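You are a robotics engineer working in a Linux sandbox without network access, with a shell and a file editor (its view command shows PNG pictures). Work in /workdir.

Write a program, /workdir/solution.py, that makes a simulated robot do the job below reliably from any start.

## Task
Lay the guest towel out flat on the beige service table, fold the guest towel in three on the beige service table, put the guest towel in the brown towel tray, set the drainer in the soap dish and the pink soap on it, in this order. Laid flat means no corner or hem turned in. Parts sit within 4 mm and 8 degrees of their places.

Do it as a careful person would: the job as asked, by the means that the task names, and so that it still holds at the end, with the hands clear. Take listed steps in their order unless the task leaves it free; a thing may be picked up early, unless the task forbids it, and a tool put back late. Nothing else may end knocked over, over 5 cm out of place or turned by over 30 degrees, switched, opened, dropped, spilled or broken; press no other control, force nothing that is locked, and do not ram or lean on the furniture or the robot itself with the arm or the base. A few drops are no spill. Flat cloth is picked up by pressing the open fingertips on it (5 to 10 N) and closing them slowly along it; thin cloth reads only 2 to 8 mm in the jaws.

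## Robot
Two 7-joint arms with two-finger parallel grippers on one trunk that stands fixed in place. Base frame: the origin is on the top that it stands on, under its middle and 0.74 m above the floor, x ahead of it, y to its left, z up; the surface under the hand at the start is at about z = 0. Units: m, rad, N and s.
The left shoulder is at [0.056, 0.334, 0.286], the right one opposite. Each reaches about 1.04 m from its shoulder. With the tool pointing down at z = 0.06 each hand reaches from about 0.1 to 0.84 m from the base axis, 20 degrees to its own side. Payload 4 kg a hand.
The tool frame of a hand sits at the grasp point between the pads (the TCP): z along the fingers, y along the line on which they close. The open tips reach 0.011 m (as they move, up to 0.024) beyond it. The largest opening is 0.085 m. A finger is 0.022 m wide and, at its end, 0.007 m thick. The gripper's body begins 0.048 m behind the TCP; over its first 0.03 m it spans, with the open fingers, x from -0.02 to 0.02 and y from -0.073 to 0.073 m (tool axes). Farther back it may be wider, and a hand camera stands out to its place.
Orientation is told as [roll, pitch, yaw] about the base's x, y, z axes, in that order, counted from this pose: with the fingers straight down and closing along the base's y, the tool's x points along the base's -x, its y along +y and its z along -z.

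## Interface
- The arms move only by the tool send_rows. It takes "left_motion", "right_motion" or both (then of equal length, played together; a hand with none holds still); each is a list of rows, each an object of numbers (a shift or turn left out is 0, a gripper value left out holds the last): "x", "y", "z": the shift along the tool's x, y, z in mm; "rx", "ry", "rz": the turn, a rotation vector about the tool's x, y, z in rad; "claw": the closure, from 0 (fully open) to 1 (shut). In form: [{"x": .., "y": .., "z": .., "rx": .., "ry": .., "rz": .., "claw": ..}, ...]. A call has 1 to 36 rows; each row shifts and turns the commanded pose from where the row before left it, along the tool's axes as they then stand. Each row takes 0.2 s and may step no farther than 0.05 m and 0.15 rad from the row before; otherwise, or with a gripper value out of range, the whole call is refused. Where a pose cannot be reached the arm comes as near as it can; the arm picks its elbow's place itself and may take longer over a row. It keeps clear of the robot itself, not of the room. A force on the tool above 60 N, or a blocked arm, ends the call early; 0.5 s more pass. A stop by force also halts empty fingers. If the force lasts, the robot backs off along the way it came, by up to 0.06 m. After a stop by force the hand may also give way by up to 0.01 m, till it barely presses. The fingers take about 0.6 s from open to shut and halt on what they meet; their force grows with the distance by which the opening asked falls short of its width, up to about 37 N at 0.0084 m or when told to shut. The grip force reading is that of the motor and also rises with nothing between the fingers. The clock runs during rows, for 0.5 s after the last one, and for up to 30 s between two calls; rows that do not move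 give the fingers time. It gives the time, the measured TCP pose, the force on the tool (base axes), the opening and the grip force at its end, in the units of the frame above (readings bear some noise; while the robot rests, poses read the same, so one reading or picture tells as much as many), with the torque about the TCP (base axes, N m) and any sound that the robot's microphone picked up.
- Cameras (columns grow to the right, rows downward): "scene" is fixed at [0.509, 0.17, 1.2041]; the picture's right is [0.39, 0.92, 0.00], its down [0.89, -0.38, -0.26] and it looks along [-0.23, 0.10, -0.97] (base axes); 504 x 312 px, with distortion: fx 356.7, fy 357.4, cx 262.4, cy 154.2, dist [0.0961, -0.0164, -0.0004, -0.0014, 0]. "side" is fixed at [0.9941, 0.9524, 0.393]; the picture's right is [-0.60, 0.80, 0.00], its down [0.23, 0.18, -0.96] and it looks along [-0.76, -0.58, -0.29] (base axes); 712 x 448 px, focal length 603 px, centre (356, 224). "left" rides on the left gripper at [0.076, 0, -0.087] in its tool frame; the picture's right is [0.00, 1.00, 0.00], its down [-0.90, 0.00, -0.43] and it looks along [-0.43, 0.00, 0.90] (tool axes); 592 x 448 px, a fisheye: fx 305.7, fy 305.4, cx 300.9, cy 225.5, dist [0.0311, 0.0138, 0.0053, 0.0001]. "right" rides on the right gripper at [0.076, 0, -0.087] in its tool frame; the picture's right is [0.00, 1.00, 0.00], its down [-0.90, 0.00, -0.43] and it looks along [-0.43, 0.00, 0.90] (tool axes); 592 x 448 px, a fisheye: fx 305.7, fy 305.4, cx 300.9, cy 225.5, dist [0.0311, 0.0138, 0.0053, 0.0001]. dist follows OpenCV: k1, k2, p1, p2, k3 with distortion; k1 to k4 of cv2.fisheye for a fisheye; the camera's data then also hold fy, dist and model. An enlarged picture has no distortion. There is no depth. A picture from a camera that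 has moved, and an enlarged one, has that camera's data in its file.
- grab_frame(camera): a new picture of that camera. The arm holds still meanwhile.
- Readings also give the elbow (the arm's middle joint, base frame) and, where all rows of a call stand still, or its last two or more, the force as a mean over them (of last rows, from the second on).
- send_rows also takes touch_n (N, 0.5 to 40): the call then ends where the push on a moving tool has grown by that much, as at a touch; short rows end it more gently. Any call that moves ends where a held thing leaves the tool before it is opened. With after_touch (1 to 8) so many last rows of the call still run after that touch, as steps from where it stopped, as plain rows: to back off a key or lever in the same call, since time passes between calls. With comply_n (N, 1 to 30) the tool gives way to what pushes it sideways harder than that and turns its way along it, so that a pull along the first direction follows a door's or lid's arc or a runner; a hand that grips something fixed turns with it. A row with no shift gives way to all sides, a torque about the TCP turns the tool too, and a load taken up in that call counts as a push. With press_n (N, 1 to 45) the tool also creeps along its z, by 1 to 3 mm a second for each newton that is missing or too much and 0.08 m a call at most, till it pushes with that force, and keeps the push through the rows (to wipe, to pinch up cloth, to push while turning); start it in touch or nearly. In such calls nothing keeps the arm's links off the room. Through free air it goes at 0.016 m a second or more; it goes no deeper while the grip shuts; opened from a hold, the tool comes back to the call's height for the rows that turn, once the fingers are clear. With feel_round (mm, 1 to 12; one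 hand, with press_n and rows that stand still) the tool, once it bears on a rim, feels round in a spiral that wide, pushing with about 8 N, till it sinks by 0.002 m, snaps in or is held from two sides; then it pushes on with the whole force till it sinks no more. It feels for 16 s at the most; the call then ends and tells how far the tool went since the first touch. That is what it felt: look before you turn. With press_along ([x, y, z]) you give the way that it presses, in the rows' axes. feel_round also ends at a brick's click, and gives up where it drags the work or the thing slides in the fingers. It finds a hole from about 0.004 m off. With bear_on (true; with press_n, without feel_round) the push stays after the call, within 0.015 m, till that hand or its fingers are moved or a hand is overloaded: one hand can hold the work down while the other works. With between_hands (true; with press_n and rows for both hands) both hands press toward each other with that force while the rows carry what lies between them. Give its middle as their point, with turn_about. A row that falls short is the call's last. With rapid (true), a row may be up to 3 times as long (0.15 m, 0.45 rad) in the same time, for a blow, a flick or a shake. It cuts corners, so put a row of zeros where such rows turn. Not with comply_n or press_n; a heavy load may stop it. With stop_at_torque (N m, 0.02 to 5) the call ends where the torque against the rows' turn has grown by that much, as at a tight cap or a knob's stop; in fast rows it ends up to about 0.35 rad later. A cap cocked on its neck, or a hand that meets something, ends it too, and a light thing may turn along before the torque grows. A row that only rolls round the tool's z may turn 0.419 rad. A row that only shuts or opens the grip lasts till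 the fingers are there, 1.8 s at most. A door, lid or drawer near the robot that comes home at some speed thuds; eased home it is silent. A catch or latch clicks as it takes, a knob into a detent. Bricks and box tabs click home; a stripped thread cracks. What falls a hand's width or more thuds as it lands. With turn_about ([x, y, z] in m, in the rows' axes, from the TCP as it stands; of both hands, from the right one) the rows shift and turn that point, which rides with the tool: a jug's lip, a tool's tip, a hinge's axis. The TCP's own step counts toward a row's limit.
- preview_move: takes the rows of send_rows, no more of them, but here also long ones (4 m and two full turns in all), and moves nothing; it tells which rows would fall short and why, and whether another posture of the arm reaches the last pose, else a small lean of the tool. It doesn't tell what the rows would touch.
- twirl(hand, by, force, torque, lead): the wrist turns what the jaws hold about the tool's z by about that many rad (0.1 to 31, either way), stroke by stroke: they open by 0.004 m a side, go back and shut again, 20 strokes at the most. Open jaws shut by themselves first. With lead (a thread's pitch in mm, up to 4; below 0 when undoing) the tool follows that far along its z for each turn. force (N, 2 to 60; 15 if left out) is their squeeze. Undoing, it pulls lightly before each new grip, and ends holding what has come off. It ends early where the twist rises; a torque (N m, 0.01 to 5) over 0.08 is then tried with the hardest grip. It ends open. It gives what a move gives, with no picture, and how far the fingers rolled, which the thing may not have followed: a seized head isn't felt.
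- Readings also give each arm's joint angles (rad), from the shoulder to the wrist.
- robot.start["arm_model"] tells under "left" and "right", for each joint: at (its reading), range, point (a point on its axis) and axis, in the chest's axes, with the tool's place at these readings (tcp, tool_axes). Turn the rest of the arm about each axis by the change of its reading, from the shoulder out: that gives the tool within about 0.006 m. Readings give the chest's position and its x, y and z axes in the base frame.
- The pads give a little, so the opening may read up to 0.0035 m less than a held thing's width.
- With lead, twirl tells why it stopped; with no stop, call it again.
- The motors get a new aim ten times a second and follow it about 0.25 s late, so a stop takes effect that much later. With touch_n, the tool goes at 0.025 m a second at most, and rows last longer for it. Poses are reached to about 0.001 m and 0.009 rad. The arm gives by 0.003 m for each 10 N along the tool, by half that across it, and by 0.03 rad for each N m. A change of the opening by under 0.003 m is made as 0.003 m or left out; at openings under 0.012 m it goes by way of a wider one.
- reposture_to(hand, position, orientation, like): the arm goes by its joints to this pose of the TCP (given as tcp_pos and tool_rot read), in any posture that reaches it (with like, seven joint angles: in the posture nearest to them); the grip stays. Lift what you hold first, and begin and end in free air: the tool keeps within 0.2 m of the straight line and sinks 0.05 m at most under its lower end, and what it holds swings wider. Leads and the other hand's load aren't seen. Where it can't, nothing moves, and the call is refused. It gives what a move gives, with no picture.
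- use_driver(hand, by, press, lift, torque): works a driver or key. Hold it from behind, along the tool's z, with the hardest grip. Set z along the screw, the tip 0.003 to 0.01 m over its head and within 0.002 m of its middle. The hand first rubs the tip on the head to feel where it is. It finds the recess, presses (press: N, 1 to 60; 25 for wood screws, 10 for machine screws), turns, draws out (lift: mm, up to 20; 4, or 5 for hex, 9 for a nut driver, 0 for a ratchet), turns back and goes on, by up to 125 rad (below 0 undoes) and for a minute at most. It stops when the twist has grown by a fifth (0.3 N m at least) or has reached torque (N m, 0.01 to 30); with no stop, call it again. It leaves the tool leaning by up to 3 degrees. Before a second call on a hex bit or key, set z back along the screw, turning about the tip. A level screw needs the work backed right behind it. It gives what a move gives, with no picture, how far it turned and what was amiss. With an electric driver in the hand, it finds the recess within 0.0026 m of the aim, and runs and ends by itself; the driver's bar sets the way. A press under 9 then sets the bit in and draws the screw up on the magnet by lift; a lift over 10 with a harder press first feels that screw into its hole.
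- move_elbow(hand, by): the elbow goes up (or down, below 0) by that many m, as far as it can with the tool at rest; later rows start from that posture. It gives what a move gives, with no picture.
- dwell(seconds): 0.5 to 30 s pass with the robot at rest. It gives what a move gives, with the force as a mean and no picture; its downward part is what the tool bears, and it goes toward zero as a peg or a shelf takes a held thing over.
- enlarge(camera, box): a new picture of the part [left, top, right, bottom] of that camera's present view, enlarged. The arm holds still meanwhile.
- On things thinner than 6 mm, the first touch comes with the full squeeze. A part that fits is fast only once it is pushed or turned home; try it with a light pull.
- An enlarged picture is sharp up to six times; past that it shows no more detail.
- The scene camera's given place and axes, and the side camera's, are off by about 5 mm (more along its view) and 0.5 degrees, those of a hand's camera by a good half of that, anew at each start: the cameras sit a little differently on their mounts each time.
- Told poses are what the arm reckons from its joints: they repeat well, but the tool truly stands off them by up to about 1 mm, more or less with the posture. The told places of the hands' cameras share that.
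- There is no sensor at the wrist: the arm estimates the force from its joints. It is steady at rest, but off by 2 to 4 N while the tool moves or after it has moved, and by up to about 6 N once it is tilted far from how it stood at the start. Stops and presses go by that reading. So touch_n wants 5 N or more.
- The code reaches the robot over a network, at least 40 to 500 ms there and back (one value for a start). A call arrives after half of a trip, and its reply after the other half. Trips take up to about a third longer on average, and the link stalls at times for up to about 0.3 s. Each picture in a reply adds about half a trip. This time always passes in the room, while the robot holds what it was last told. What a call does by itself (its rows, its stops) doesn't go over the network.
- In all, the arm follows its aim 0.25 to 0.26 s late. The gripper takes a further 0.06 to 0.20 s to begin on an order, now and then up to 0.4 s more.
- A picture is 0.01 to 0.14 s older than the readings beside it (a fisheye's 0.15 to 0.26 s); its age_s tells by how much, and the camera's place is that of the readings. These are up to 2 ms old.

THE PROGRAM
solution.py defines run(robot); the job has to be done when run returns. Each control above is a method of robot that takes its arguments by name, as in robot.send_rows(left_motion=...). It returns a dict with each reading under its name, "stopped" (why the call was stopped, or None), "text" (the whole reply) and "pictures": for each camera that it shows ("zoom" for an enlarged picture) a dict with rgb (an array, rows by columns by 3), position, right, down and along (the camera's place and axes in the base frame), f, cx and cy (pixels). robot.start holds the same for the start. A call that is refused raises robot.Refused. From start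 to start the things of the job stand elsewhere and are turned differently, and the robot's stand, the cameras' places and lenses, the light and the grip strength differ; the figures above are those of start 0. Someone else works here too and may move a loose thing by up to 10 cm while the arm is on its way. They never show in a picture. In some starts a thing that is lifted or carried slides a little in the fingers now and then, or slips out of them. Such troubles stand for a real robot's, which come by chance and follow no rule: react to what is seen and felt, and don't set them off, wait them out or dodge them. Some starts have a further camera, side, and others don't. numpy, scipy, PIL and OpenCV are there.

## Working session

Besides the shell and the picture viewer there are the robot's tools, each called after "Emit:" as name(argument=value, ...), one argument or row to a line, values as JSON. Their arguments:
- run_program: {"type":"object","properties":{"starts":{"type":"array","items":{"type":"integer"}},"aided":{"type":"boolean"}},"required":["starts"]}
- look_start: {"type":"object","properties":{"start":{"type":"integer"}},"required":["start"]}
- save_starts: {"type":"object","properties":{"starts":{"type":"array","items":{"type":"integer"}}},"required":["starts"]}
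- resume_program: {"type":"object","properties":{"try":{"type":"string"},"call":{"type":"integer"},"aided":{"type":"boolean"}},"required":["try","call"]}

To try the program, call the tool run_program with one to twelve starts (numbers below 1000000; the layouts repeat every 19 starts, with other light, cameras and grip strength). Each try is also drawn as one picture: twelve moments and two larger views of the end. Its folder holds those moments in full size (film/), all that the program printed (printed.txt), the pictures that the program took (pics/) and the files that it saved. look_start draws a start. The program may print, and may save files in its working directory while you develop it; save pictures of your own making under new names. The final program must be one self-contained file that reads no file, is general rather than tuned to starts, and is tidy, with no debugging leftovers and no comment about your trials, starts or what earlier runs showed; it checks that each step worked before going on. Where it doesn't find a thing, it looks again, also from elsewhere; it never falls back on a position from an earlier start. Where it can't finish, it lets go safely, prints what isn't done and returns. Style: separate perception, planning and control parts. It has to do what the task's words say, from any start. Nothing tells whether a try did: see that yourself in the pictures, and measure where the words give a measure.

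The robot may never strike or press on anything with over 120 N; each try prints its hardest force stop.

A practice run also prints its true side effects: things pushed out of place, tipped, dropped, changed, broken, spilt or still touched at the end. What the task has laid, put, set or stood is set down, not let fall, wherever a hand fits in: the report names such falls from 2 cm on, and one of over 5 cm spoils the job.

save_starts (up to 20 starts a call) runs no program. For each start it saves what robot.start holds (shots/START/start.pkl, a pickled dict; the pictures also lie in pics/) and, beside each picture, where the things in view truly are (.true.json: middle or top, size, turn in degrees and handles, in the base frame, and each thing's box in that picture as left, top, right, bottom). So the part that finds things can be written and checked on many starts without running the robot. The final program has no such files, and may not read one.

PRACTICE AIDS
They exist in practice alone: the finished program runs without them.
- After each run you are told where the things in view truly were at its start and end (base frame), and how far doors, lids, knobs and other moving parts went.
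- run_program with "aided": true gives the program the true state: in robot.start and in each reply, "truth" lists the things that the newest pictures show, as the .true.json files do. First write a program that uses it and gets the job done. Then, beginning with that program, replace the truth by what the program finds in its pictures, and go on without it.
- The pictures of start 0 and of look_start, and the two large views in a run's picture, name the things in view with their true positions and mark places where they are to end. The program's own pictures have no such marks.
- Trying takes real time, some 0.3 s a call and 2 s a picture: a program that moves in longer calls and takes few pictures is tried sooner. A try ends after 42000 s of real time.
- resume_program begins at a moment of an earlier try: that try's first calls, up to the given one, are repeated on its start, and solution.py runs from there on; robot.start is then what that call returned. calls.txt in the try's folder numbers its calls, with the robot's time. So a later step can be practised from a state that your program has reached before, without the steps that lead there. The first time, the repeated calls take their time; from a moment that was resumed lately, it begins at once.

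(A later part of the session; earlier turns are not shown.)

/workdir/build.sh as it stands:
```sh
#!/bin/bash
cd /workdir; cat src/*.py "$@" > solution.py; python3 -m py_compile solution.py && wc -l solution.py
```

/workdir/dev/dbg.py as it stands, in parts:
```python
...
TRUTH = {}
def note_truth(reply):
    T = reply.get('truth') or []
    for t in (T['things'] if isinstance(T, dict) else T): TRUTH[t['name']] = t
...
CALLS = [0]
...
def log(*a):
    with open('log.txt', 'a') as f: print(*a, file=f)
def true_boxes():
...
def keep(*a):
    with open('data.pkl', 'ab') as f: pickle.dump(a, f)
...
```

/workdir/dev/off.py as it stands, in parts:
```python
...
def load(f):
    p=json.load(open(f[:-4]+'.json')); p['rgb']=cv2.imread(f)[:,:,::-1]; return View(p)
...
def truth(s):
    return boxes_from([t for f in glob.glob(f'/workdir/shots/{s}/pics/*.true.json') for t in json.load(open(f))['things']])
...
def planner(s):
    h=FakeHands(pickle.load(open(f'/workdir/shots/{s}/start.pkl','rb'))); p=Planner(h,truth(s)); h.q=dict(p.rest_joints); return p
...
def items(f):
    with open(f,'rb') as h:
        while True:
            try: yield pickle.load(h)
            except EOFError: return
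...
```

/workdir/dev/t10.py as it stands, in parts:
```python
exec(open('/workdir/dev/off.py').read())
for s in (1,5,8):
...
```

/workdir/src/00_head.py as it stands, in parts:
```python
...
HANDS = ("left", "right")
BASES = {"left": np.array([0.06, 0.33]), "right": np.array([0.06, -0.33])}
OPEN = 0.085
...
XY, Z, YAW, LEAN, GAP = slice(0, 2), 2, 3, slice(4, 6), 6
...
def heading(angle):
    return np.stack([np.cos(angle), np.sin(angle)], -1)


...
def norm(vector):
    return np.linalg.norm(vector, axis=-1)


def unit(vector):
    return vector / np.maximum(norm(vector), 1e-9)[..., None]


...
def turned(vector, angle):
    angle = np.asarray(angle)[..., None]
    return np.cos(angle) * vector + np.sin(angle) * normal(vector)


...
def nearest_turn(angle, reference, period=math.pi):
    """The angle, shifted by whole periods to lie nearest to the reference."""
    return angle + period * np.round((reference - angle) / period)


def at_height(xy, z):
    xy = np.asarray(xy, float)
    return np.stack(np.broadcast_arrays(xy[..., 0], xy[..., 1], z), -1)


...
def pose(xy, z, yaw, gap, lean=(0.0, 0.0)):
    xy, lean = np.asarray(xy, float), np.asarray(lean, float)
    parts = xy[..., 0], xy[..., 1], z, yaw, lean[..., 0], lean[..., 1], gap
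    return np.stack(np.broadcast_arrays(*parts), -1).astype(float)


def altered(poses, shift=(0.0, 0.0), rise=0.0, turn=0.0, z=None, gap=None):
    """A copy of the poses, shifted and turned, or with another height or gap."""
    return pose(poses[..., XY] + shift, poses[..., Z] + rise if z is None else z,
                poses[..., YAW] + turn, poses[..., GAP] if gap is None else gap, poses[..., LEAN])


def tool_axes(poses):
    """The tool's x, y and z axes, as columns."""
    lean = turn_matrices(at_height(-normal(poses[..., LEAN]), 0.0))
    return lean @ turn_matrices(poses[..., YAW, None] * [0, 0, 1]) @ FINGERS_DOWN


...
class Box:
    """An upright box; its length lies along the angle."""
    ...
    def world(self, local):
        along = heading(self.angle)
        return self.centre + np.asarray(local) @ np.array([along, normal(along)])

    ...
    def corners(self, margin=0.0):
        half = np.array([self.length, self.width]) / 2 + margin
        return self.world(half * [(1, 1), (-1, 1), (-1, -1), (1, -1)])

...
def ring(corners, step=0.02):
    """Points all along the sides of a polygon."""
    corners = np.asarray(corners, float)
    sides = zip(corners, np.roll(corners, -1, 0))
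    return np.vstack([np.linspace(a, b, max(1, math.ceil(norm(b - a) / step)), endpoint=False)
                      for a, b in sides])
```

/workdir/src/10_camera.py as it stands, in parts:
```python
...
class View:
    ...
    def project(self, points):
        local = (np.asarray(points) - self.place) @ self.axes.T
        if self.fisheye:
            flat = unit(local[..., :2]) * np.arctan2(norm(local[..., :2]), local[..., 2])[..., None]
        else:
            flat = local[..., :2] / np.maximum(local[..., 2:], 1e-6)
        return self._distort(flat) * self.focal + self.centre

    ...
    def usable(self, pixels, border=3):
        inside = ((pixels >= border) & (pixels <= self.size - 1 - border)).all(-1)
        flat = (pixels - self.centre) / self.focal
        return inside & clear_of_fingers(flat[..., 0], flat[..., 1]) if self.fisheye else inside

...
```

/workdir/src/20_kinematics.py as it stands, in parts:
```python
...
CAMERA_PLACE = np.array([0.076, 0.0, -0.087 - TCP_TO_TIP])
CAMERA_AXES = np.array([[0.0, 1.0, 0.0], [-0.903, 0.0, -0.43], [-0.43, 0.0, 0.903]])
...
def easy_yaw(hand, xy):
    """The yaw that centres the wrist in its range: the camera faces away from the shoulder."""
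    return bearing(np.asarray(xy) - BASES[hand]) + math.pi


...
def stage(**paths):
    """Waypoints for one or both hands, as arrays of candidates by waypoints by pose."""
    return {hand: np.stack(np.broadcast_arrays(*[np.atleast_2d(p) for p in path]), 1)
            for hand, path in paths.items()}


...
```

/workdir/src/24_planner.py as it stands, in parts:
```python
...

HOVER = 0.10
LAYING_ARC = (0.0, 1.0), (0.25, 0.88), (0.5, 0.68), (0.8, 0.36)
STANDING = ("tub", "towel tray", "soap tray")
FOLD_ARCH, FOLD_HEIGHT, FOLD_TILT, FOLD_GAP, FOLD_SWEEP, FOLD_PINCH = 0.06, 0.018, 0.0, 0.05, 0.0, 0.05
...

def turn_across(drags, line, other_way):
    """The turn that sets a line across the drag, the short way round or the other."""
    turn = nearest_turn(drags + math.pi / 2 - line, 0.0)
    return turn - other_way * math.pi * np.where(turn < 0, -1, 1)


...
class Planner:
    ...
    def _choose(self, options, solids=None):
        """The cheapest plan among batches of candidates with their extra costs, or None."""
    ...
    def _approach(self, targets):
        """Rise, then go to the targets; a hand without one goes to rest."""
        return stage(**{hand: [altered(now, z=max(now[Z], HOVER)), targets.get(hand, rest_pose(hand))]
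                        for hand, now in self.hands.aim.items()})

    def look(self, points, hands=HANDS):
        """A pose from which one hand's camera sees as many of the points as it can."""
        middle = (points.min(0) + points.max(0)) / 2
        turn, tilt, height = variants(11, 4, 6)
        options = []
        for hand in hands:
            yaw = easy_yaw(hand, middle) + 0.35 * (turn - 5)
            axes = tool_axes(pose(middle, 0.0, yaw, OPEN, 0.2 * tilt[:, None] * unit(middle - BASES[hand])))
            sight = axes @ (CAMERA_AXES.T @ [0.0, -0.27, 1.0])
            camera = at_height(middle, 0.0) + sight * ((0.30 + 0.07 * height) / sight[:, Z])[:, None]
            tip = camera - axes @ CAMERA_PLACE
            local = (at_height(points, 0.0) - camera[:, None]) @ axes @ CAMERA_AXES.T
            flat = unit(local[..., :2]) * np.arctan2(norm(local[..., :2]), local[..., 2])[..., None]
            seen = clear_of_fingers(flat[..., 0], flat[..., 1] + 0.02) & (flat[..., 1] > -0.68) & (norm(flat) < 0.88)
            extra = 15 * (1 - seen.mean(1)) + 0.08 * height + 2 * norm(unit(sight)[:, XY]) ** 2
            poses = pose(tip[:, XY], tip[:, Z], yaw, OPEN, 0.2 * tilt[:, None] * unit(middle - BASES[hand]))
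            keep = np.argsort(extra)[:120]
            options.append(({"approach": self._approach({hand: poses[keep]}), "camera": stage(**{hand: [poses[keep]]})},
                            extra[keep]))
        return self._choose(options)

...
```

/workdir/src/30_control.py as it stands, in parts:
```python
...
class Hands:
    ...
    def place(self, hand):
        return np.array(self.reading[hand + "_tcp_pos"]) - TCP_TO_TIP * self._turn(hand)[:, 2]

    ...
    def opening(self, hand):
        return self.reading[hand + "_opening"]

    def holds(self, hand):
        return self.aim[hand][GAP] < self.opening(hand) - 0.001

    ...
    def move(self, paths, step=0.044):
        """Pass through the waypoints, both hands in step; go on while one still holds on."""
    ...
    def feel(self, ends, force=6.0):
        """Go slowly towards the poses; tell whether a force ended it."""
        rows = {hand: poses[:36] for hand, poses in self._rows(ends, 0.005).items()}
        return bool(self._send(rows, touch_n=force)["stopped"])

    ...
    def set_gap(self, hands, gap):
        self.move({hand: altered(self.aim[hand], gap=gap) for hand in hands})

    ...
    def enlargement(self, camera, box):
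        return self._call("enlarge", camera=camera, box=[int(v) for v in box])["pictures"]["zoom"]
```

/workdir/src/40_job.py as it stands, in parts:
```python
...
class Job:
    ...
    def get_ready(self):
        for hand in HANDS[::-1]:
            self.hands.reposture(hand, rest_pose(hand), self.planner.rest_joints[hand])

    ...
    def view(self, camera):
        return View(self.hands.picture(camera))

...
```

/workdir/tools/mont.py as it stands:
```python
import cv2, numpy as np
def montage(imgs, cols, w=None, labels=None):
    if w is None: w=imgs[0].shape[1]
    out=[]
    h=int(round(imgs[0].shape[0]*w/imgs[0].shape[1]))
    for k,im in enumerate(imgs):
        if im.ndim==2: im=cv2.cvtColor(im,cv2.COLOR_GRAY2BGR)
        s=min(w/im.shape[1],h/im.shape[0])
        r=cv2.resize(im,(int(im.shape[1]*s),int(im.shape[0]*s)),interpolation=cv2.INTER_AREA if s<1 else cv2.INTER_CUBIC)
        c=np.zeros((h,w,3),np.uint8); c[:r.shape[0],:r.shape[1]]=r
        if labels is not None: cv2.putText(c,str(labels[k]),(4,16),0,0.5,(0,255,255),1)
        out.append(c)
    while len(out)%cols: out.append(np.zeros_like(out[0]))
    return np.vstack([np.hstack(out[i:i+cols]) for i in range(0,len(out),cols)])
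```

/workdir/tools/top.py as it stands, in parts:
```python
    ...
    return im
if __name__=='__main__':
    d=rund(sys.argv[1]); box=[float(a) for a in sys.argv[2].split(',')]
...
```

```bash
cd /workdir && python3 - <<'EOF'
import re
p='src/24_planner.py'; s=open(p).read()
s=s.replace('''def turn_across(drags, line, other_way):''','''def viewing_pose(point, height, yaw, gap, lean):
    """The pose whose camera sees a point from that height above it, just ahead of the fingers."""
    axes = tool_axes(pose(point[XY], 0.0, yaw, gap, lean))
    sight = axes @ CAMERA_AXES.T @ [0.0, VIEW_LINE, 1.0]
    tip = point + sight * (height / sight[..., Z])[..., None] - axes @ CAMERA_PLACE
    return pose(tip[..., XY], tip[..., Z], yaw, gap, lean)


def moved_with(poses, before, after, turn):
    """The poses, carried along by a box that goes to another one's place and turns by so much."""
    return pose(after.centre + turned(poses[..., XY] - before.centre, turn), poses[..., Z] + after.top - before.top,
                poses[..., YAW] + turn, poses[..., GAP], turned(poses[..., LEAN], turn))


def turn_across(drags, line, other_way):''')
s=s.replace('''HOVER = 0.10
''','''HOVER = 0.10
VIEW_LINE, CLOSE_VIEW = -0.29, 0.19
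''')
s=s.replace('''            axes = tool_axes(pose(middle, 0.0, yaw, OPEN, 0.2 * tilt[:, None] * unit(middle - BASES[hand])))
            sight = axes @ (CAMERA_AXES.T @ [0.0, -0.27, 1.0])
            camera = at_height(middle, 0.0) + sight * ((0.30 + 0.07 * height) / sight[:, Z])[:, None]
            tip = camera - axes @ CAMERA_PLACE
''','''            lean = 0.2 * tilt[:, None] * unit(middle - BASES[hand])
            poses = viewing_pose(at_height(middle, 0.0), 0.30 + 0.07 * height, yaw, OPEN, lean)
            axes = tool_axes(poses)
            camera = poses[:, :3] + axes @ CAMERA_PLACE
''')
s=s.replace('''2 * norm(unit(sight)[:, XY]) ** 2
            poses = pose(tip[:, XY], tip[:, Z], yaw, OPEN, 0.2 * tilt[:, None] * unit(middle - BASES[hand]))
''','''2 * norm(unit(camera - at_height(middle, 0.0))[:, XY]) ** 2
''')
open(p,'w').write(s)
EOF
cat > dev/r4.py <<'EOF'
def shot(job, hand, tag, box=None):
    v = job.view(hand); keep('pic', tag, CALLS[0], hand, {k: dict(t) for k, t in TRUTH.items()}, job.hands.aim[hand].copy(), None)
    if box is not None:
        px = v.project(at_height(box.corners(0.02), box.top))
        job.hands.enlargement(hand, np.clip(np.r_[px.min(0), px.max(0)], 0, [591,447,591,447])); keep('zoom', tag, CALLS[0])
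    log(tag, CALLS[0], {k: (b.centre, round(math.degrees(b.angle))) for k, b in true_boxes().items() if k in ('dish','drainer','soap')})
def close_look(job, box, yaws, hands=HANDS):
    lean = np.array([0, -0.15, 0.15, -0.3, 0.3]); opts = []
    for hand in hands:
        y = np.repeat(yaws(hand), 5); l = np.tile(lean, len(y)//5)
        P = viewing_pose(at_height(box.centre, box.top), CLOSE_VIEW, y, OPEN, l[:, None]*heading(y))
        opts.append(({'approach': job.planner._approach({hand: P}), 'camera': stage(**{hand: [P]})}, 3*np.abs(l)))
    plan = job.planner._choose(opts); job.hands.move(plan['approach']); return next(iter(plan['camera']))
def run(robot):
    note_truth(robot.start)
    job = Job(robot); H = job.hands; job.get_ready(); shot(job, 'left', 'rest'); shot(job, 'right', 'rest'); job.view('scene'); job.things.update(true_boxes())
    for n in ('towel tray', 'tub', 'soap tray'):
        plan = job.planner.look(ring(job.things[n].corners(0.04))); H.move(plan['approach']); shot(job, *plan['camera'], n)
    B = true_boxes()
    hand = close_look(job, B['dish'], lambda h: easy_yaw(h, B['dish'].centre)+np.array([math.pi/2])); shot(job, hand, 'cal1', true_boxes()['dish'])
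    y = H.aim[hand][YAW]; close_look(job, B['dish'], lambda h: np.array([y-math.pi]), [hand]); shot(job, hand, 'cal2', true_boxes()['dish'])
    for name, base, depth, top in (('drainer', 'dish', 0.009, 0.0305), ('soap', 'drainer', 0.012, 0.051)):
        b = true_boxes()[name]
        close_look(job, b, lambda h: nearest_turn(b.angle, easy_yaw(h, b.centre))+np.array([0.0]), [hand]); shot(job, hand, name, true_boxes()[name])
        b = true_boxes()[name]; now = H.aim[hand]; yaw = nearest_turn(b.angle, now[YAW]); g = pose(b.centre, b.top-depth, yaw, b.width+0.016, now[LEAN])
        H.move({hand: [altered(g, z=b.top+0.02)]}); shot(job, hand, name+' over')
        H.move({hand: g}, 0.012); H.set_gap([hand], 0.0); log('  grip', H.opening(hand), H.reading[hand+'_grasp_force'], H.place(hand)-g[:3], H.reading[hand+'_wrist_force'])
        g = H.aim[hand].copy(); up = top+0.012-b.top; H.move({hand: altered(g, rise=up)}); shot(job, hand, name+' lifted')
        t = replace(true_boxes()[base], top=top); p = moved_with(g, b, t, nearest_turn(t.angle-b.angle, 0.0))
        v = viewing_pose(at_height(t.centre, t.top), 0.13, p[YAW], 0.0, p[LEAN]); H.move({hand: altered(v, z=p[Z]+0.012)}); shot(job, hand, name+' carried')
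        t = replace(true_boxes()[base], top=top); p = moved_with(g, b, t, nearest_turn(t.angle-b.angle, 0.0))
        H.move({hand: altered(p, rise=0.01)}); shot(job, hand, name+' above')
        r = H.feel({hand: altered(p, rise=-0.008)}); log('  touch', r, H.place(hand)-p[:3], H.reading[hand+'_wrist_force'])
        H.set_gap([hand], b.width+0.012); H.move({hand: altered(H.aim[hand], z=HOVER)})
        close_look(job, true_boxes()[base], lambda h: np.array([p[YAW]]), [hand]); shot(job, hand, name+' done', true_boxes()['dish'])
        print(name, TRUTH['soap drainer' if name == 'drainer' else 'guest soap']['foot_top_z'], end=' ')
EOF
./build.sh dev/dbg.py dev/r4.py
```

```text
1380 solution.py
```

Emit:
run_program(
  starts=[0,1,5,8,9,2],
  aided=true,
)

```text
start 0: the program ran to its end; ended at 77 s after 55 calls; force stops 0; side effects: none; picture: runs/015_start0/film.png
truly, at the start (base frame, m): guest towel middle [0.077, 0.527, 0.024], its own corners [[0.2, 0.541, 0.007], [0.141, 0.628, 0.007], [-0.047, 0.54, 0.024], [-0.012, 0.42, 0.048]], 27% lying open; beige service table top [0.18, 0.2, 0.0], turned 90.0 degrees; towel tray top [0.324, -0.174, 0.004], turned 96.0 degrees; soap drainer middle [0.43, 0.564, 0.014], turned 180.0 degrees; guest soap middle [0.43, 0.644, 0.015], turned 180.0 degrees; laundry tub middle [0.075, 0.529, 0.033], turned 115.0 degrees; brown towel tray middle [0.324, -0.174, 0.011], turned 96.0 degrees; soap tray middle [0.43, 0.55, 0.006], turned 90.0 degrees
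truly, at the end (base frame, m): guest towel middle [0.077, 0.527, 0.024], its own corners [[0.2, 0.541, 0.007], [0.141, 0.628, 0.007], [-0.047, 0.54, 0.024], [-0.012, 0.42, 0.048]], 27% lying open; beige service table top [0.18, 0.2, 0.0], turned 90.0 degrees; towel tray top [0.324, -0.174, 0.004], turned 96.0 degrees; soap drainer middle [0.429, 0.469, 0.019], turned -180.0 degrees; guest soap middle [0.429, 0.468, 0.04], turned -180.0 degrees; soap dish middle [0.43, 0.47, 0.012], turned -180.0 degrees; soap tray middle [0.43, 0.55, 0.006], turned 90.0 degrees; laundry tub middle [0.075, 0.529, 0.033], turned 115.0 degrees; brown towel tray middle [0.324, -0.174, 0.011], turned 96.0 degrees
drainer [0.009, 0.029] soap [0.029, 0.051]

start 1: the program ran to its end; ended at 79 s after 55 calls; force stops 0; side effects: none; picture: runs/015_start1/film.png
truly, at the start (base frame, m): guest towel middle [0.288, 0.183, 0.024], its own corners [[0.411, 0.2, 0.007], [0.35, 0.286, 0.007], [0.164, 0.192, 0.024], [0.203, 0.074, 0.048]], 27% lying open; beige service table top [0.33, -0.15, 0.0], turned 90.0 degrees; towel tray top [0.489, -0.467, 0.004], turned 72.0 degrees; soap drainer middle [0.58, 0.214, 0.014], turned 180.0 degrees; guest soap middle [0.58, 0.294, 0.015], turned 180.0 degrees; laundry tub middle [0.287, 0.185, 0.033], turned 117.0 degrees; soap dish middle [0.58, 0.12, 0.012], turned 180.0 degrees; soap tray middle [0.58, 0.2, 0.006], turned 90.0 degrees
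truly, at the end (base frame, m): guest towel middle [0.288, 0.183, 0.024], its own corners [[0.411, 0.2, 0.007], [0.35, 0.286, 0.007], [0.164, 0.192, 0.024], [0.203, 0.074, 0.048]], 27% lying open; beige service table top [0.33, -0.15, 0.0], turned 90.0 degrees; towel tray top [0.489, -0.467, 0.004], turned 72.0 degrees; soap drainer middle [0.58, 0.12, 0.019], turned -180.0 degrees; guest soap middle [0.58, 0.12, 0.04], turned -180.0 degrees; soap dish middle [0.58, 0.12, 0.012], turned -180.0 degrees; soap tray middle [0.58, 0.2, 0.006], turned 90.0 degrees; laundry tub middle [0.287, 0.185, 0.033], turned 117.0 degrees; brown towel tray middle [0.489, -0.467, 0.011], turned 72.0 degrees
drainer [0.009, 0.029] soap [0.029, 0.051]

start 5: the program ran to its end; ended at 94 s after 55 calls; force stops 0; side effects: none; picture: runs/015_start5/film.png
truly, at the start (base frame, m): guest towel middle [0.466, 0.4, 0.024], its own corners [[0.482, 0.277, 0.007], [0.568, 0.338, 0.007], [0.476, 0.524, 0.024], [0.357, 0.485, 0.048]], 26% lying open; beige service table top [0.269, 0.085, 0.0], turned 45.0 degrees; towel tray top [0.231, -0.206, 0.004], turned 44.0 degrees; soap drainer middle [0.703, 0.166, 0.014], turned 135.0 degrees; guest soap middle [0.759, 0.222, 0.015], turned 135.0 degrees; laundry tub middle [0.467, 0.401, 0.033], turned 26.0 degrees; brown towel tray middle [0.231, -0.206, 0.011], turned 44.0 degrees; soap dish middle [0.636, 0.099, 0.012], turned 135.0 degrees; soap tray middle [0.693, 0.156, 0.006], turned 45.0 degrees
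truly, at the end (base frame, m): guest towel middle [0.466, 0.4, 0.024], its own corners [[0.482, 0.277, 0.007], [0.568, 0.338, 0.007], [0.476, 0.524, 0.024], [0.357, 0.485, 0.048]], 26% lying open; beige service table top [0.269, 0.085, 0.0], turned 45.0 degrees; towel tray top [0.231, -0.206, 0.004], turned 44.0 degrees; soap drainer middle [0.636, 0.099, 0.019], turned 135.0 degrees; guest soap middle [0.636, 0.1, 0.04], turned 135.0 degrees; soap dish middle [0.636, 0.099, 0.012], turned 135.0 degrees; soap tray middle [0.693, 0.156, 0.006], turned 45.0 degrees; laundry tub middle [0.467, 0.401, 0.033], turned 26.0 degrees; brown towel tray middle [0.231, -0.206, 0.011], turned 44.0 degrees
drainer [0.009, 0.029] soap [0.029, 0.051]

start 8: the program ran to its end; ended at 78 s after 55 calls; force stops 0; side effects: none; picture: runs/015_start8/film.png
truly, at the start (base frame, m): guest towel middle [0.208, 0.14, 0.024], its own corners [[0.294, 0.052, 0.007], [0.327, 0.151, 0.007], [0.142, 0.246, 0.024], [0.069, 0.145, 0.048]], 27% lying open; beige service table top [0.28, -0.2, 0.0], turned 90.0 degrees; towel tray top [0.464, -0.421, 0.004], turned 87.0 degrees; soap drainer middle [0.53, 0.164, 0.014], turned 180.0 degrees; guest soap middle [0.53, 0.244, 0.015], turned 180.0 degrees; soap dish middle [0.53, 0.07, 0.012], turned 180.0 degrees; soap tray middle [0.53, 0.15, 0.006], turned 90.0 degrees; brown towel tray middle [0.464, -0.421, 0.011], turned 87.0 degrees; laundry tub middle [0.208, 0.143, 0.033], turned 63.0 degrees
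truly, at the end (base frame, m): guest towel middle [0.208, 0.14, 0.024], its own corners [[0.294, 0.052, 0.007], [0.327, 0.151, 0.007], [0.142, 0.246, 0.024], [0.069, 0.145, 0.048]], 27% lying open; beige service table top [0.28, -0.2, 0.0], turned 90.0 degrees; towel tray top [0.464, -0.421, 0.004], turned 87.0 degrees; soap drainer middle [0.531, 0.069, 0.019], turned -180.0 degrees; guest soap middle [0.549, 0.168, 0.015], turned 177.0 degrees; soap dish middle [0.53, 0.07, 0.012], turned 180.0 degrees; soap tray middle [0.53, 0.15, 0.006], turned 90.0 degrees; laundry tub middle [0.208, 0.143, 0.033], turned 63.0 degrees; brown towel tray middle [0.464, -0.421, 0.011], turned 87.0 degrees
drainer [0.009, 0.029] soap [0.004, 0.026]

start 9: the program crashed; ended at 63 s after 46 calls; force stops 0; side effects: none; picture: runs/015_start9/film.png
truly, at the start (base frame, m): guest towel middle [0.445, 0.4, 0.024], its own corners [[0.449, 0.276, 0.007], [0.54, 0.328, 0.007], [0.467, 0.522, 0.024], [0.346, 0.496, 0.048]], 27% lying open; beige service table top [0.269, 0.085, 0.0], turned 45.0 degrees; towel tray top [0.193, -0.203, 0.004], turned 46.0 degrees; soap drainer middle [0.703, 0.165, 0.014], turned 135.0 degrees; guest soap middle [0.759, 0.222, 0.015], turned 135.0 degrees; laundry tub middle [0.447, 0.402, 0.033], turned 20.0 degrees; soap dish middle [0.636, 0.099, 0.012], turned 135.0 degrees; brown towel tray middle [0.193, -0.203, 0.011], turned 46.0 degrees; soap tray middle [0.693, 0.156, 0.006], turned 45.0 degrees
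truly, at the end (base frame, m): guest towel middle [0.445, 0.4, 0.024], its own corners [[0.449, 0.276, 0.007], [0.54, 0.328, 0.007], [0.467, 0.522, 0.024], [0.346, 0.496, 0.048]], 27% lying open; beige service table top [0.269, 0.085, 0.0], turned 45.0 degrees; towel tray top [0.193, -0.203, 0.004], turned 46.0 degrees; soap drainer middle [0.599, 0.144, 0.016], turned 130.0 degrees; guest soap middle [0.624, 0.209, 0.019], turned 141.0 degrees; soap dish middle [0.636, 0.099, 0.012], turned 135.0 degrees; soap tray middle [0.693, 0.156, 0.006], turned 45.0 degrees; laundry tub middle [0.447, 0.402, 0.033], turned 20.0 degrees
drainer [0.0, 0.031] Traceback (most recent call last):
  File "<frozen runpy>", line 203, in _run_module_as_main
  File "<frozen runpy>", line 88, in _run_code
  File "solution.py", line 1374, in run
    v = viewing_pose(at_height(t.centre, t.top), 0.13, p[YAW], 0.0, p[LEAN]); H.move({hand: altered(v, z=p[Z]+0.012)}); shot(job, hand, name+' carried')
                                                                              ~~~~~~^^^^^^^^^^^^^^^^^^^^^^^^^^^^^^^^^^
  File "solution.py", line 1049, in move
    raise Slip("the load slipped out of the fingers")
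<run_path>.Slip: the load slipped out of the fingers

start 2: the program ran to its end; ended at 75 s after 55 calls; force stops 0; side effects: none; picture: runs/015_start2/film.png
truly, at the start (base frame, m): guest towel middle [0.278, 0.201, 0.024], its own corners [[0.39, 0.149, 0.007], [0.385, 0.254, 0.007], [0.179, 0.276, 0.024], [0.147, 0.156, 0.048]], 26% lying open; beige service table top [0.33, -0.15, 0.0], turned 90.0 degrees; towel tray top [0.469, -0.415, 0.004], turned 92.0 degrees; soap drainer middle [0.58, 0.214, 0.014], turned 180.0 degrees; guest soap middle [0.58, 0.294, 0.015], turned 180.0 degrees; laundry tub middle [0.277, 0.203, 0.033], turned 84.0 degrees; soap dish middle [0.58, 0.12, 0.012], turned 180.0 degrees; soap tray middle [0.58, 0.2, 0.006], turned 90.0 degrees
truly, at the end (base frame, m): guest towel middle [0.278, 0.201, 0.024], its own corners [[0.39, 0.149, 0.007], [0.385, 0.254, 0.007], [0.179, 0.276, 0.024], [0.147, 0.156, 0.048]], 26% lying open; beige service table top [0.33, -0.15, 0.0], turned 90.0 degrees; towel tray top [0.469, -0.415, 0.004], turned 92.0 degrees; soap drainer middle [0.58, 0.12, 0.019], turned 180.0 degrees; guest soap middle [0.581, 0.12, 0.04], turned -180.0 degrees; soap dish middle [0.58, 0.12, 0.012], turned 180.0 degrees; soap tray middle [0.58, 0.2, 0.006], turned 90.0 degrees; laundry tub middle [0.277, 0.203, 0.033], turned 84.0 degrees; brown towel tray middle [0.469, -0.415, 0.011], turned 92.0 degrees
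drainer [0.009, 0.029] soap [0.029, 0.051]
```

```bash
cd /workdir; for s in 8 9; do sed 's/array//g' runs/015_start$s/log.txt | cut -c1-230; echo; done; grep -h -E "grip|touch" runs/015_start[0125]/log.txt; python3 - <<'EOF'
import sys,glob; sys.path.insert(0,'tools')
from mont import *
F=[f for f in sorted(glob.glob('runs/015_start9/pics/*.png')) if '000_' not in f]
cv2.imwrite('view/m.jpg',montage([cv2.imread(f) for f in F],5,390,[f.split('/')[-1] for f in F]),[1,90])
EOF
```

```text
rest 3 {'drainer': (([0.53 , 0.164]), 180), 'soap': (([0.53 , 0.244]), 180), 'dish': (([0.53, 0.07]), 180)}
rest 4 {'drainer': (([0.53 , 0.164]), 180), 'soap': (([0.53 , 0.244]), 180), 'dish': (([0.53, 0.07]), 180)}
towel tray 7 {'drainer': (([0.53 , 0.164]), 180), 'soap': (([0.53 , 0.244]), 180), 'dish': (([0.53, 0.07]), 180)}
tub 9 {'drainer': (([0.53 , 0.164]), 180), 'soap': (([0.53 , 0.244]), 180), 'dish': (([0.53, 0.07]), 180)}
soap tray 11 {'drainer': (([0.53 , 0.164]), 180), 'soap': (([0.53 , 0.244]), 180), 'dish': (([0.53, 0.07]), 180)}
cal1 14 {'drainer': (([0.53 , 0.164]), 180), 'soap': (([0.53 , 0.244]), 180), 'dish': (([0.53, 0.07]), 180)}
cal2 17 {'drainer': (([0.53 , 0.164]), 180), 'soap': (([0.53 , 0.244]), 180), 'dish': (([0.53, 0.07]), 180)}
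drainer 20 {'drainer': (([0.53 , 0.164]), 180), 'soap': (([0.53 , 0.244]), 180), 'dish': (([0.53, 0.07]), 180)}
drainer over 22 {'drainer': (([0.53 , 0.164]), 180), 'soap': (([0.53 , 0.244]), 180), 'dish': (([0.53, 0.07]), 180)}
  grip 0.0573 44.1 [-0. -0.  0.] [1.1, 0.4, -2.1]
drainer lifted 26 {'drainer': (([0.53 , 0.164]), -180), 'soap': (([0.53 , 0.244]), 180), 'dish': (([0.53, 0.07]), 180)}
drainer carried 28 {'drainer': (([0.475, 0.069]), -180), 'soap': (([0.53 , 0.244]), 180), 'dish': (([0.53, 0.07]), 180)}
drainer above 30 {'drainer': (([0.529, 0.07 ]), -180), 'soap': (([0.53 , 0.244]), 180), 'dish': (([0.53, 0.07]), 180)}
  touch True [ 0.001 -0.001 -0.002] [0.5, -0.4, -1.0]
     release [31] {'left': 0.0573}
drainer done 36 {'drainer': (([0.531, 0.069]), -180), 'soap': (([0.53 , 0.244]), -180), 'dish': (([0.53, 0.07]), 180)}
soap 39 {'drainer': (([0.531, 0.069]), -180), 'soap': (([0.53 , 0.244]), -180), 'dish': (([0.53, 0.07]), 180)}
soap over 41 {'drainer': (([0.531, 0.069]), -180), 'soap': (([0.549, 0.168]), 177), 'dish': (([0.53, 0.07]), 180)}
  grip 0.0 35.2 [-0.001 -0.    -0.001] [0.1, -1.6, -1.1]
soap lifted 45 {'drainer': (([0.531, 0.069]), -180), 'soap': (([0.549, 0.168]), 177), 'dish': (([0.53, 0.07]), 180)}
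soap carried 47 {'drainer': (([0.531, 0.069]), -180), 'soap': (([0.549, 0.168]), 177), 'dish': (([0.53, 0.07]), 180)}
soap above 49 {'drainer': (([0.531, 0.069]), -180), 'soap': (([0.549, 0.168]), 177), 'dish': (([0.53, 0.07]), 180)}
  touch False [-0.     0.    -0.009] [-0.2, -0.8, -0.9]
     release [50] {'left': 0.0}
soap done 55 {'drainer': (([0.531, 0.069]), -180), 'soap': (([0.549, 0.168]), 177), 'dish': (([0.53, 0.07]), 180)}

rest 3 {'drainer': (([0.703, 0.165]), 135), 'soap': (([0.759, 0.222]), 135), 'dish': (([0.636, 0.099]), 135)}
rest 4 {'drainer': (([0.703, 0.165]), 135), 'soap': (([0.759, 0.222]), 135), 'dish': (([0.636, 0.099]), 135)}
towel tray 7 {'drainer': (([0.703, 0.165]), 135), 'soap': (([0.759, 0.222]), 135), 'dish': (([0.636, 0.099]), 135)}
tub 9 {'drainer': (([0.703, 0.165]), 135), 'soap': (([0.759, 0.222]), 135), 'dish': (([0.636, 0.099]), 135)}
soap tray 11 {'drainer': (([0.703, 0.165]), 135), 'soap': (([0.759, 0.222]), 135), 'dish': (([0.636, 0.099]), 135)}
cal1 14 {'drainer': (([0.703, 0.165]), 135), 'soap': (([0.759, 0.222]), 135), 'dish': (([0.636, 0.099]), 135)}
cal2 17 {'drainer': (([0.703, 0.165]), 135), 'soap': (([0.759, 0.222]), 135), 'dish': (([0.636, 0.099]), 135)}
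drainer 20 {'drainer': (([0.703, 0.165]), 135), 'soap': (([0.759, 0.222]), 135), 'dish': (([0.636, 0.099]), 135)}
drainer over 22 {'drainer': (([0.703, 0.165]), 135), 'soap': (([0.759, 0.222]), 135), 'dish': (([0.636, 0.099]), 135)}
  grip 0.0572 40.9 [-0.001  0.    -0.001] [1.3, 1.0, -1.1]
drainer lifted 26 {'drainer': (([0.703, 0.165]), 135), 'soap': (([0.759, 0.222]), 135), 'dish': (([0.636, 0.099]), 135)}
     !! [27] miss 0.001 stopped in row 3 (left hand): the held thing left the tool; the commanded pose is now the measured one {'left': (([ 0.598,  0.138,  0.033,  2.353, -0.004, -0.001,  0.   ]), 0.0016, [1.4, 1.4, 0.4])} t: 46.6
drainer carried 28 {'drainer': (([0.597, 0.141]), 131), 'soap': (([0.759, 0.222]), 135), 'dish': (([0.636, 0.099]), 135)}
drainer above 30 {'drainer': (([0.597, 0.141]), 131), 'soap': (([0.759, 0.222]), 135), 'dish': (([0.636, 0.099]), 135)}
  touch True [ 0.001 -0.001  0.008] [0.7, 0.4, 3.1]
     release [31] {'left': 0.0}
drainer done 36 {'drainer': (([0.599, 0.144]), 130), 'soap': (([0.759, 0.222]), 135), 'dish': (([0.636, 0.099]), 135)}
soap 39 {'drainer': (([0.599, 0.144]), 130), 'soap': (([0.759, 0.222]), 135), 'dish': (([0.636, 0.099]), 135)}
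soap over 41 {'drainer': (([0.599, 0.144]), 130), 'soap': (([0.759, 0.222]), 135), 'dish': (([0.636, 0.099]), 135)}
  grip 0.042 40.3 [ 0.001 -0.001  0.001] [0.4, 2.8, 1.0]
soap lifted 45 {'drainer': (([0.599, 0.144]), 130), 'soap': (([0.759, 0.222]), 135), 'dish': (([0.636, 0.099]), 135)}
     !! [46] miss 0.002 stopped in row 5 (left hand): the held thing left the tool; the commanded pose is now the measured one {'left': (([0.564, 0.186, 0.052, 2.273, 0.001, 0.001, 0.   ]), 0.0, [0.5, 2.1, -0.3])} t: 62.9 | left_t

  grip 0.0568 37.0 [-0.001 -0.     0.001] [-0.2, 1.1, 0.4]
  touch True [-0.001 -0.    -0.002] [0.4, 0.0, 0.5]
  grip 0.042 36.7 [-0.    -0.001 -0.   ] [0.4, -0.6, 0.2]
  touch True [0. 0. 0.] [1.0, -0.5, 0.7]
  grip 0.0567 44.0 [ 0.    -0.     0.001] [-1.0, -0.2, 4.6]
  touch True [-0.    -0.    -0.002] [0.3, -1.2, 2.3]
  grip 0.0418 44.0 [-0.001  0.    -0.001] [0.2, -2.0, 0.9]
  touch True [-0.    -0.001  0.   ] [-0.6, -0.6, 0.5]
  grip 0.0568 22.0 [-0. -0.  0.] [-0.2, -0.2, -1.0]
  touch True [ 0.001  0.    -0.002] [-0.9, -0.9, 1.7]
  grip 0.042 21.6 [-0.001 -0.     0.   ] [-0.7, -0.6, -0.6]
  touch True [0.001 0.    0.   ] [-0.2, -1.6, 0.6]
  grip 0.0571 24.3 [-0.     0.     0.001] [1.6, -0.9, 2.2]
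  touch True [-0.     0.001 -0.001] [1.1, -1.2, 1.4]
  grip 0.042 24.6 [-0.    -0.     0.001] [1.0, -0.3, 2.8]
  touch True [-0.     0.001 -0.   ] [1.3, -1.0, 0.2]
```

View /workdir/view/m.jpg

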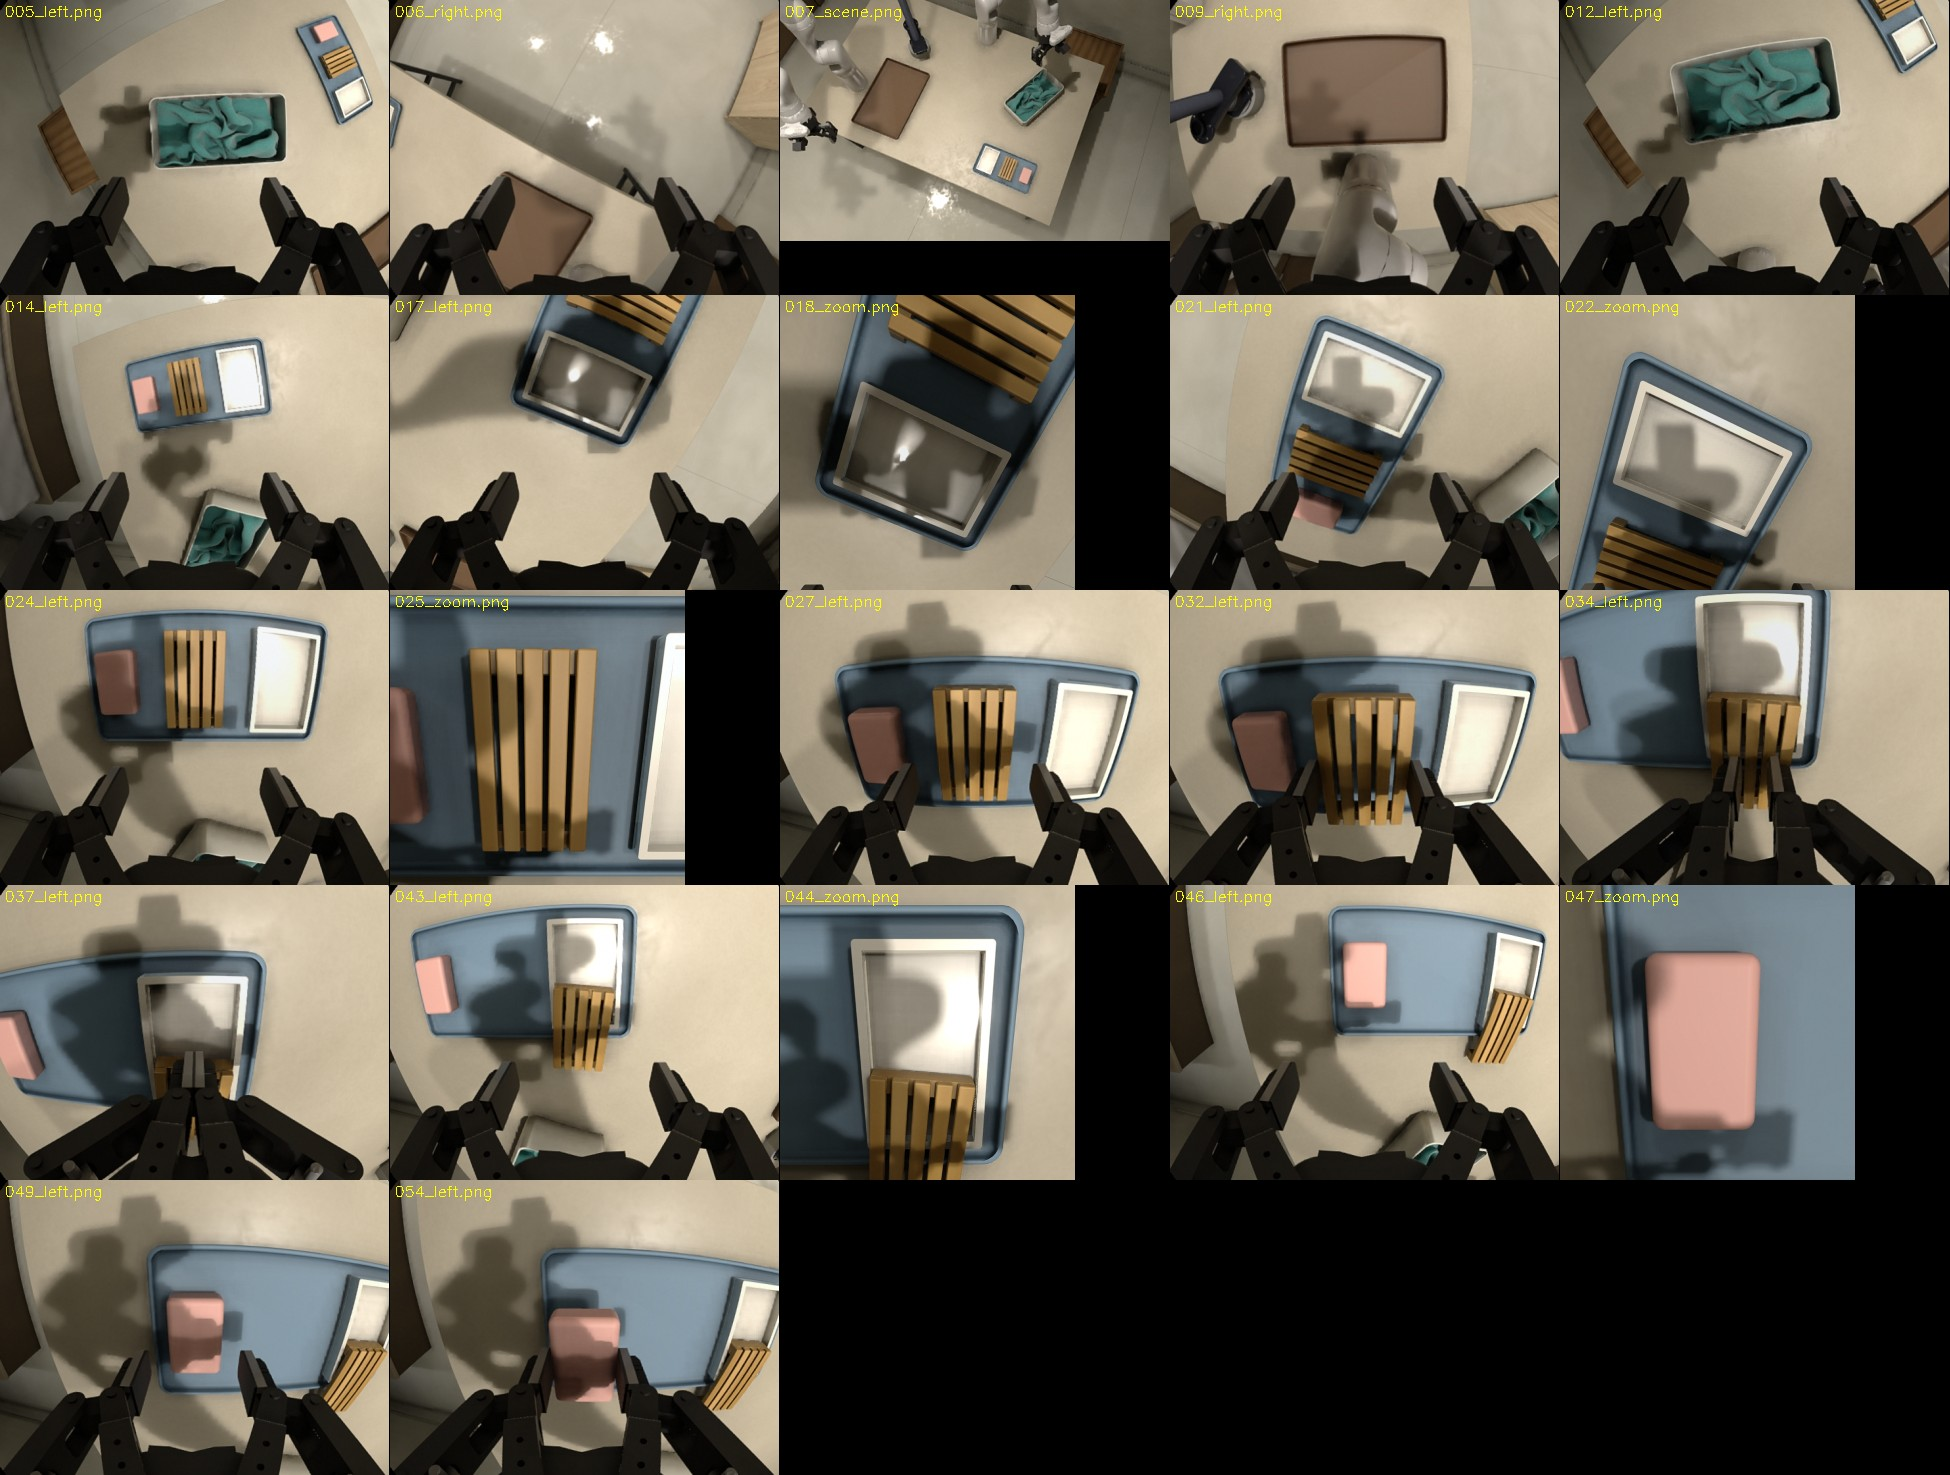

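```bash
cd /workdir && cat > dev/t3.py <<'EOF'
exec(open('/workdir/dev/off.py').read())
import matplotlib
matplotlib.use('Agg')
EOF
python3 dev/t3.py 2>&1 | tail -1; cat > dev/t3.py <<'EOF'
exec(open('/workdir/dev/off.py').read())
def full_truth(s):
    B=truth(s)
    if 'dish' not in B:
        d,q=B['drainer'],B['soap']; B['dish']=Box(d.centre+0.094*unit(d.centre-q.centre),d.angle,0.11,0.07,0.02)
    return B
def pix(v,b,sc=0.7,local=None):
    g=(np.indices((9,9)).reshape(2,-1).T/8-0.5)*sc*[b.length,b.width] if local is None else local
    p=v.project(at_height(b.world(g),b.top)); ok=v.usable(p)
    if ok.mean()<0.9: return None
    p=np.rint(p[ok]).astype(int); return cv2.GaussianBlur(v.rgb,(0,0),0.8)[p[:,1],p[:,0]]
def chroma(c): c=np.log(c+8); return np.stack([c[...,0]-c[...,1],c[...,2]-c[...,1],c[...,1]],-1)
if __name__=='__main__':
    rows={}
    for d in sorted(glob.glob('/workdir/runs/01[345]_*')):
        s=int(d.split('start')[-1]); B=full_truth(s)
        F=[f for f in sorted(glob.glob(d+'/pics/*.png')) if 'zoom' not in f and 'side' not in f and '000_' not in f]
        for f in F[:8]:
            v=load(f); ok=v.usable(np.moveaxis(np.indices(v.size),0,-1).transpose(1,0,2))
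            ref=np.median(chroma(v.rgb)[ok],0)
            for n,b in B.items():
                loc=None
                if n=='soap tray': loc=np.array([(x,y) for x in np.linspace(-.11,.11,12) for y in (-.061,.061)]); b=replace(b,top=0.004)
                if n=='tub': continue
                c=pix(v,b,local=loc)
                if c is not None and ('scene' not in f or n!='towel tray'): rows.setdefault(n,[]).append(np.r_[np.median(chroma(c),0)-ref,np.median(chroma(c),0)])
            rows.setdefault('ref',[]).append(np.r_[ref,ref])
    for n,r in rows.items():
        print(n,len(r)); print(np.percentile(r,[3,10,50,90,97],axis=0).T.round(2))
EOF
python3 dev/t3.py
```

```text
ModuleNotFoundError: No module named 'matplotlib'
drainer 80
[[ 0.13  0.13  0.17  0.23  0.26]
 [-0.54 -0.43 -0.32 -0.21 -0.2 ]
 [-1.34 -0.49 -0.11 -0.01  0.05]
 [ 0.11  0.12  0.2   0.26  0.29]
 [-0.66 -0.61 -0.45 -0.31 -0.3 ]
 [ 3.9   4.64  4.98  5.2   5.28]]
soap 67
[[-0.01  0.12  0.21  0.22  0.23]
 [ 0.03  0.03  0.04  0.06  0.07]
 [-0.39 -0.01  0.15  0.25  0.3 ]
 [ 0.01  0.14  0.21  0.29  0.29]
 [-0.15 -0.14 -0.08 -0.03 -0.02]
 [ 4.93  5.    5.24  5.41  5.56]]
dish 95
[[-0.07 -0.05 -0.01  0.01  0.02]
 [ 0.    0.03  0.05  0.11  0.16]
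 [-0.61 -0.01  0.36  0.5   0.51]
 [-0.04 -0.02  0.    0.06  0.06]
 [-0.15 -0.11 -0.05 -0.    0.  ]
 [ 4.73  5.21  5.53  5.57  5.57]]
soap tray 55
[[-0.21 -0.21 -0.15 -0.04 -0.02]
 [ 0.04  0.07  0.17  0.22  0.22]
 [-0.4  -0.32 -0.15 -0.08 -0.03]
 [-0.23 -0.19 -0.12 -0.02  0.02]
 [-0.11 -0.06  0.05  0.13  0.14]
 [ 4.72  4.78  4.91  5.05  5.24]]
ref 237
[[-0.04 -0.02  0.03  0.08  0.09]
 [-0.22 -0.2  -0.13 -0.08 -0.07]
 [ 4.84  4.92  5.12  5.31  5.37]
 [-0.04 -0.02  0.03  0.08  0.09]
 [-0.22 -0.2  -0.13 -0.08 -0.07]
 [ 4.84  4.92  5.12  5.31  5.37]]
towel tray 10
[[ 0.09  0.09  0.1   0.13  0.15]
 [-0.08 -0.06 -0.02 -0.01 -0.01]
 [-0.48 -0.44 -0.38 -0.34 -0.33]
 [ 0.06  0.06  0.11  0.23  0.24]
 [-0.29 -0.25 -0.15 -0.1  -0.1 ]
 [ 4.52  4.65  4.85  4.92  4.97]]
```

```bash
cd /workdir && python3 - <<'EOF'
s=open('dev/r4.py').read()
s=s.replace("""    log(tag, CALLS[0], {k""","""    T = {k: np.r_[t['centre'], t.get('yaw', 0) % 180 * 0, t.get('tilt', 0)] for k, t in TRUTH.items() if 'centre' in t}
    for k in T:
        if k in PREV and norm((T[k]-PREV[k])[:2]) > 0.004 and not (job.hands.holds(hand) and tag.split()[0] in k.split()[-1]): log('EVENT moved', k, 'at', tag, T[k]-PREV[k])
    PREV.update(T)
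    if job.hands.holds(hand):
        k = 'soap drainer' if tag.startswith('drainer') else 'guest soap'; log('HELD', tag, (tool_axes(job.hands.aim[hand]).T @ (T[k][:3]-job.hands.place(hand))*1e3).round(), TRUTH[k]['tilt'], job.hands.reading[hand+'_grasp_force'])
    log(tag, CALLS[0], {k""")
s='PREV = {}\n'+s.replace('def run(robot):','def run(robot):\n    try: run0(robot)\n    except Setback as e: log("EVENT", e)\ndef run0(robot):').replace("0.009, 0.0305), ('soap', 'drainer', 0.012,","0.013, 0.034), ('soap', 'drainer', 0.017,").replace("""        print(name, TRUTH['soap drainer' if name == 'drainer' else 'guest soap']['foot_top_z'], end=' ')\n""","")
open('dev/r4.py','w').write(s)
EOF
./build.sh dev/dbg.py dev/r4.py
```

```text
1389 solution.py
```

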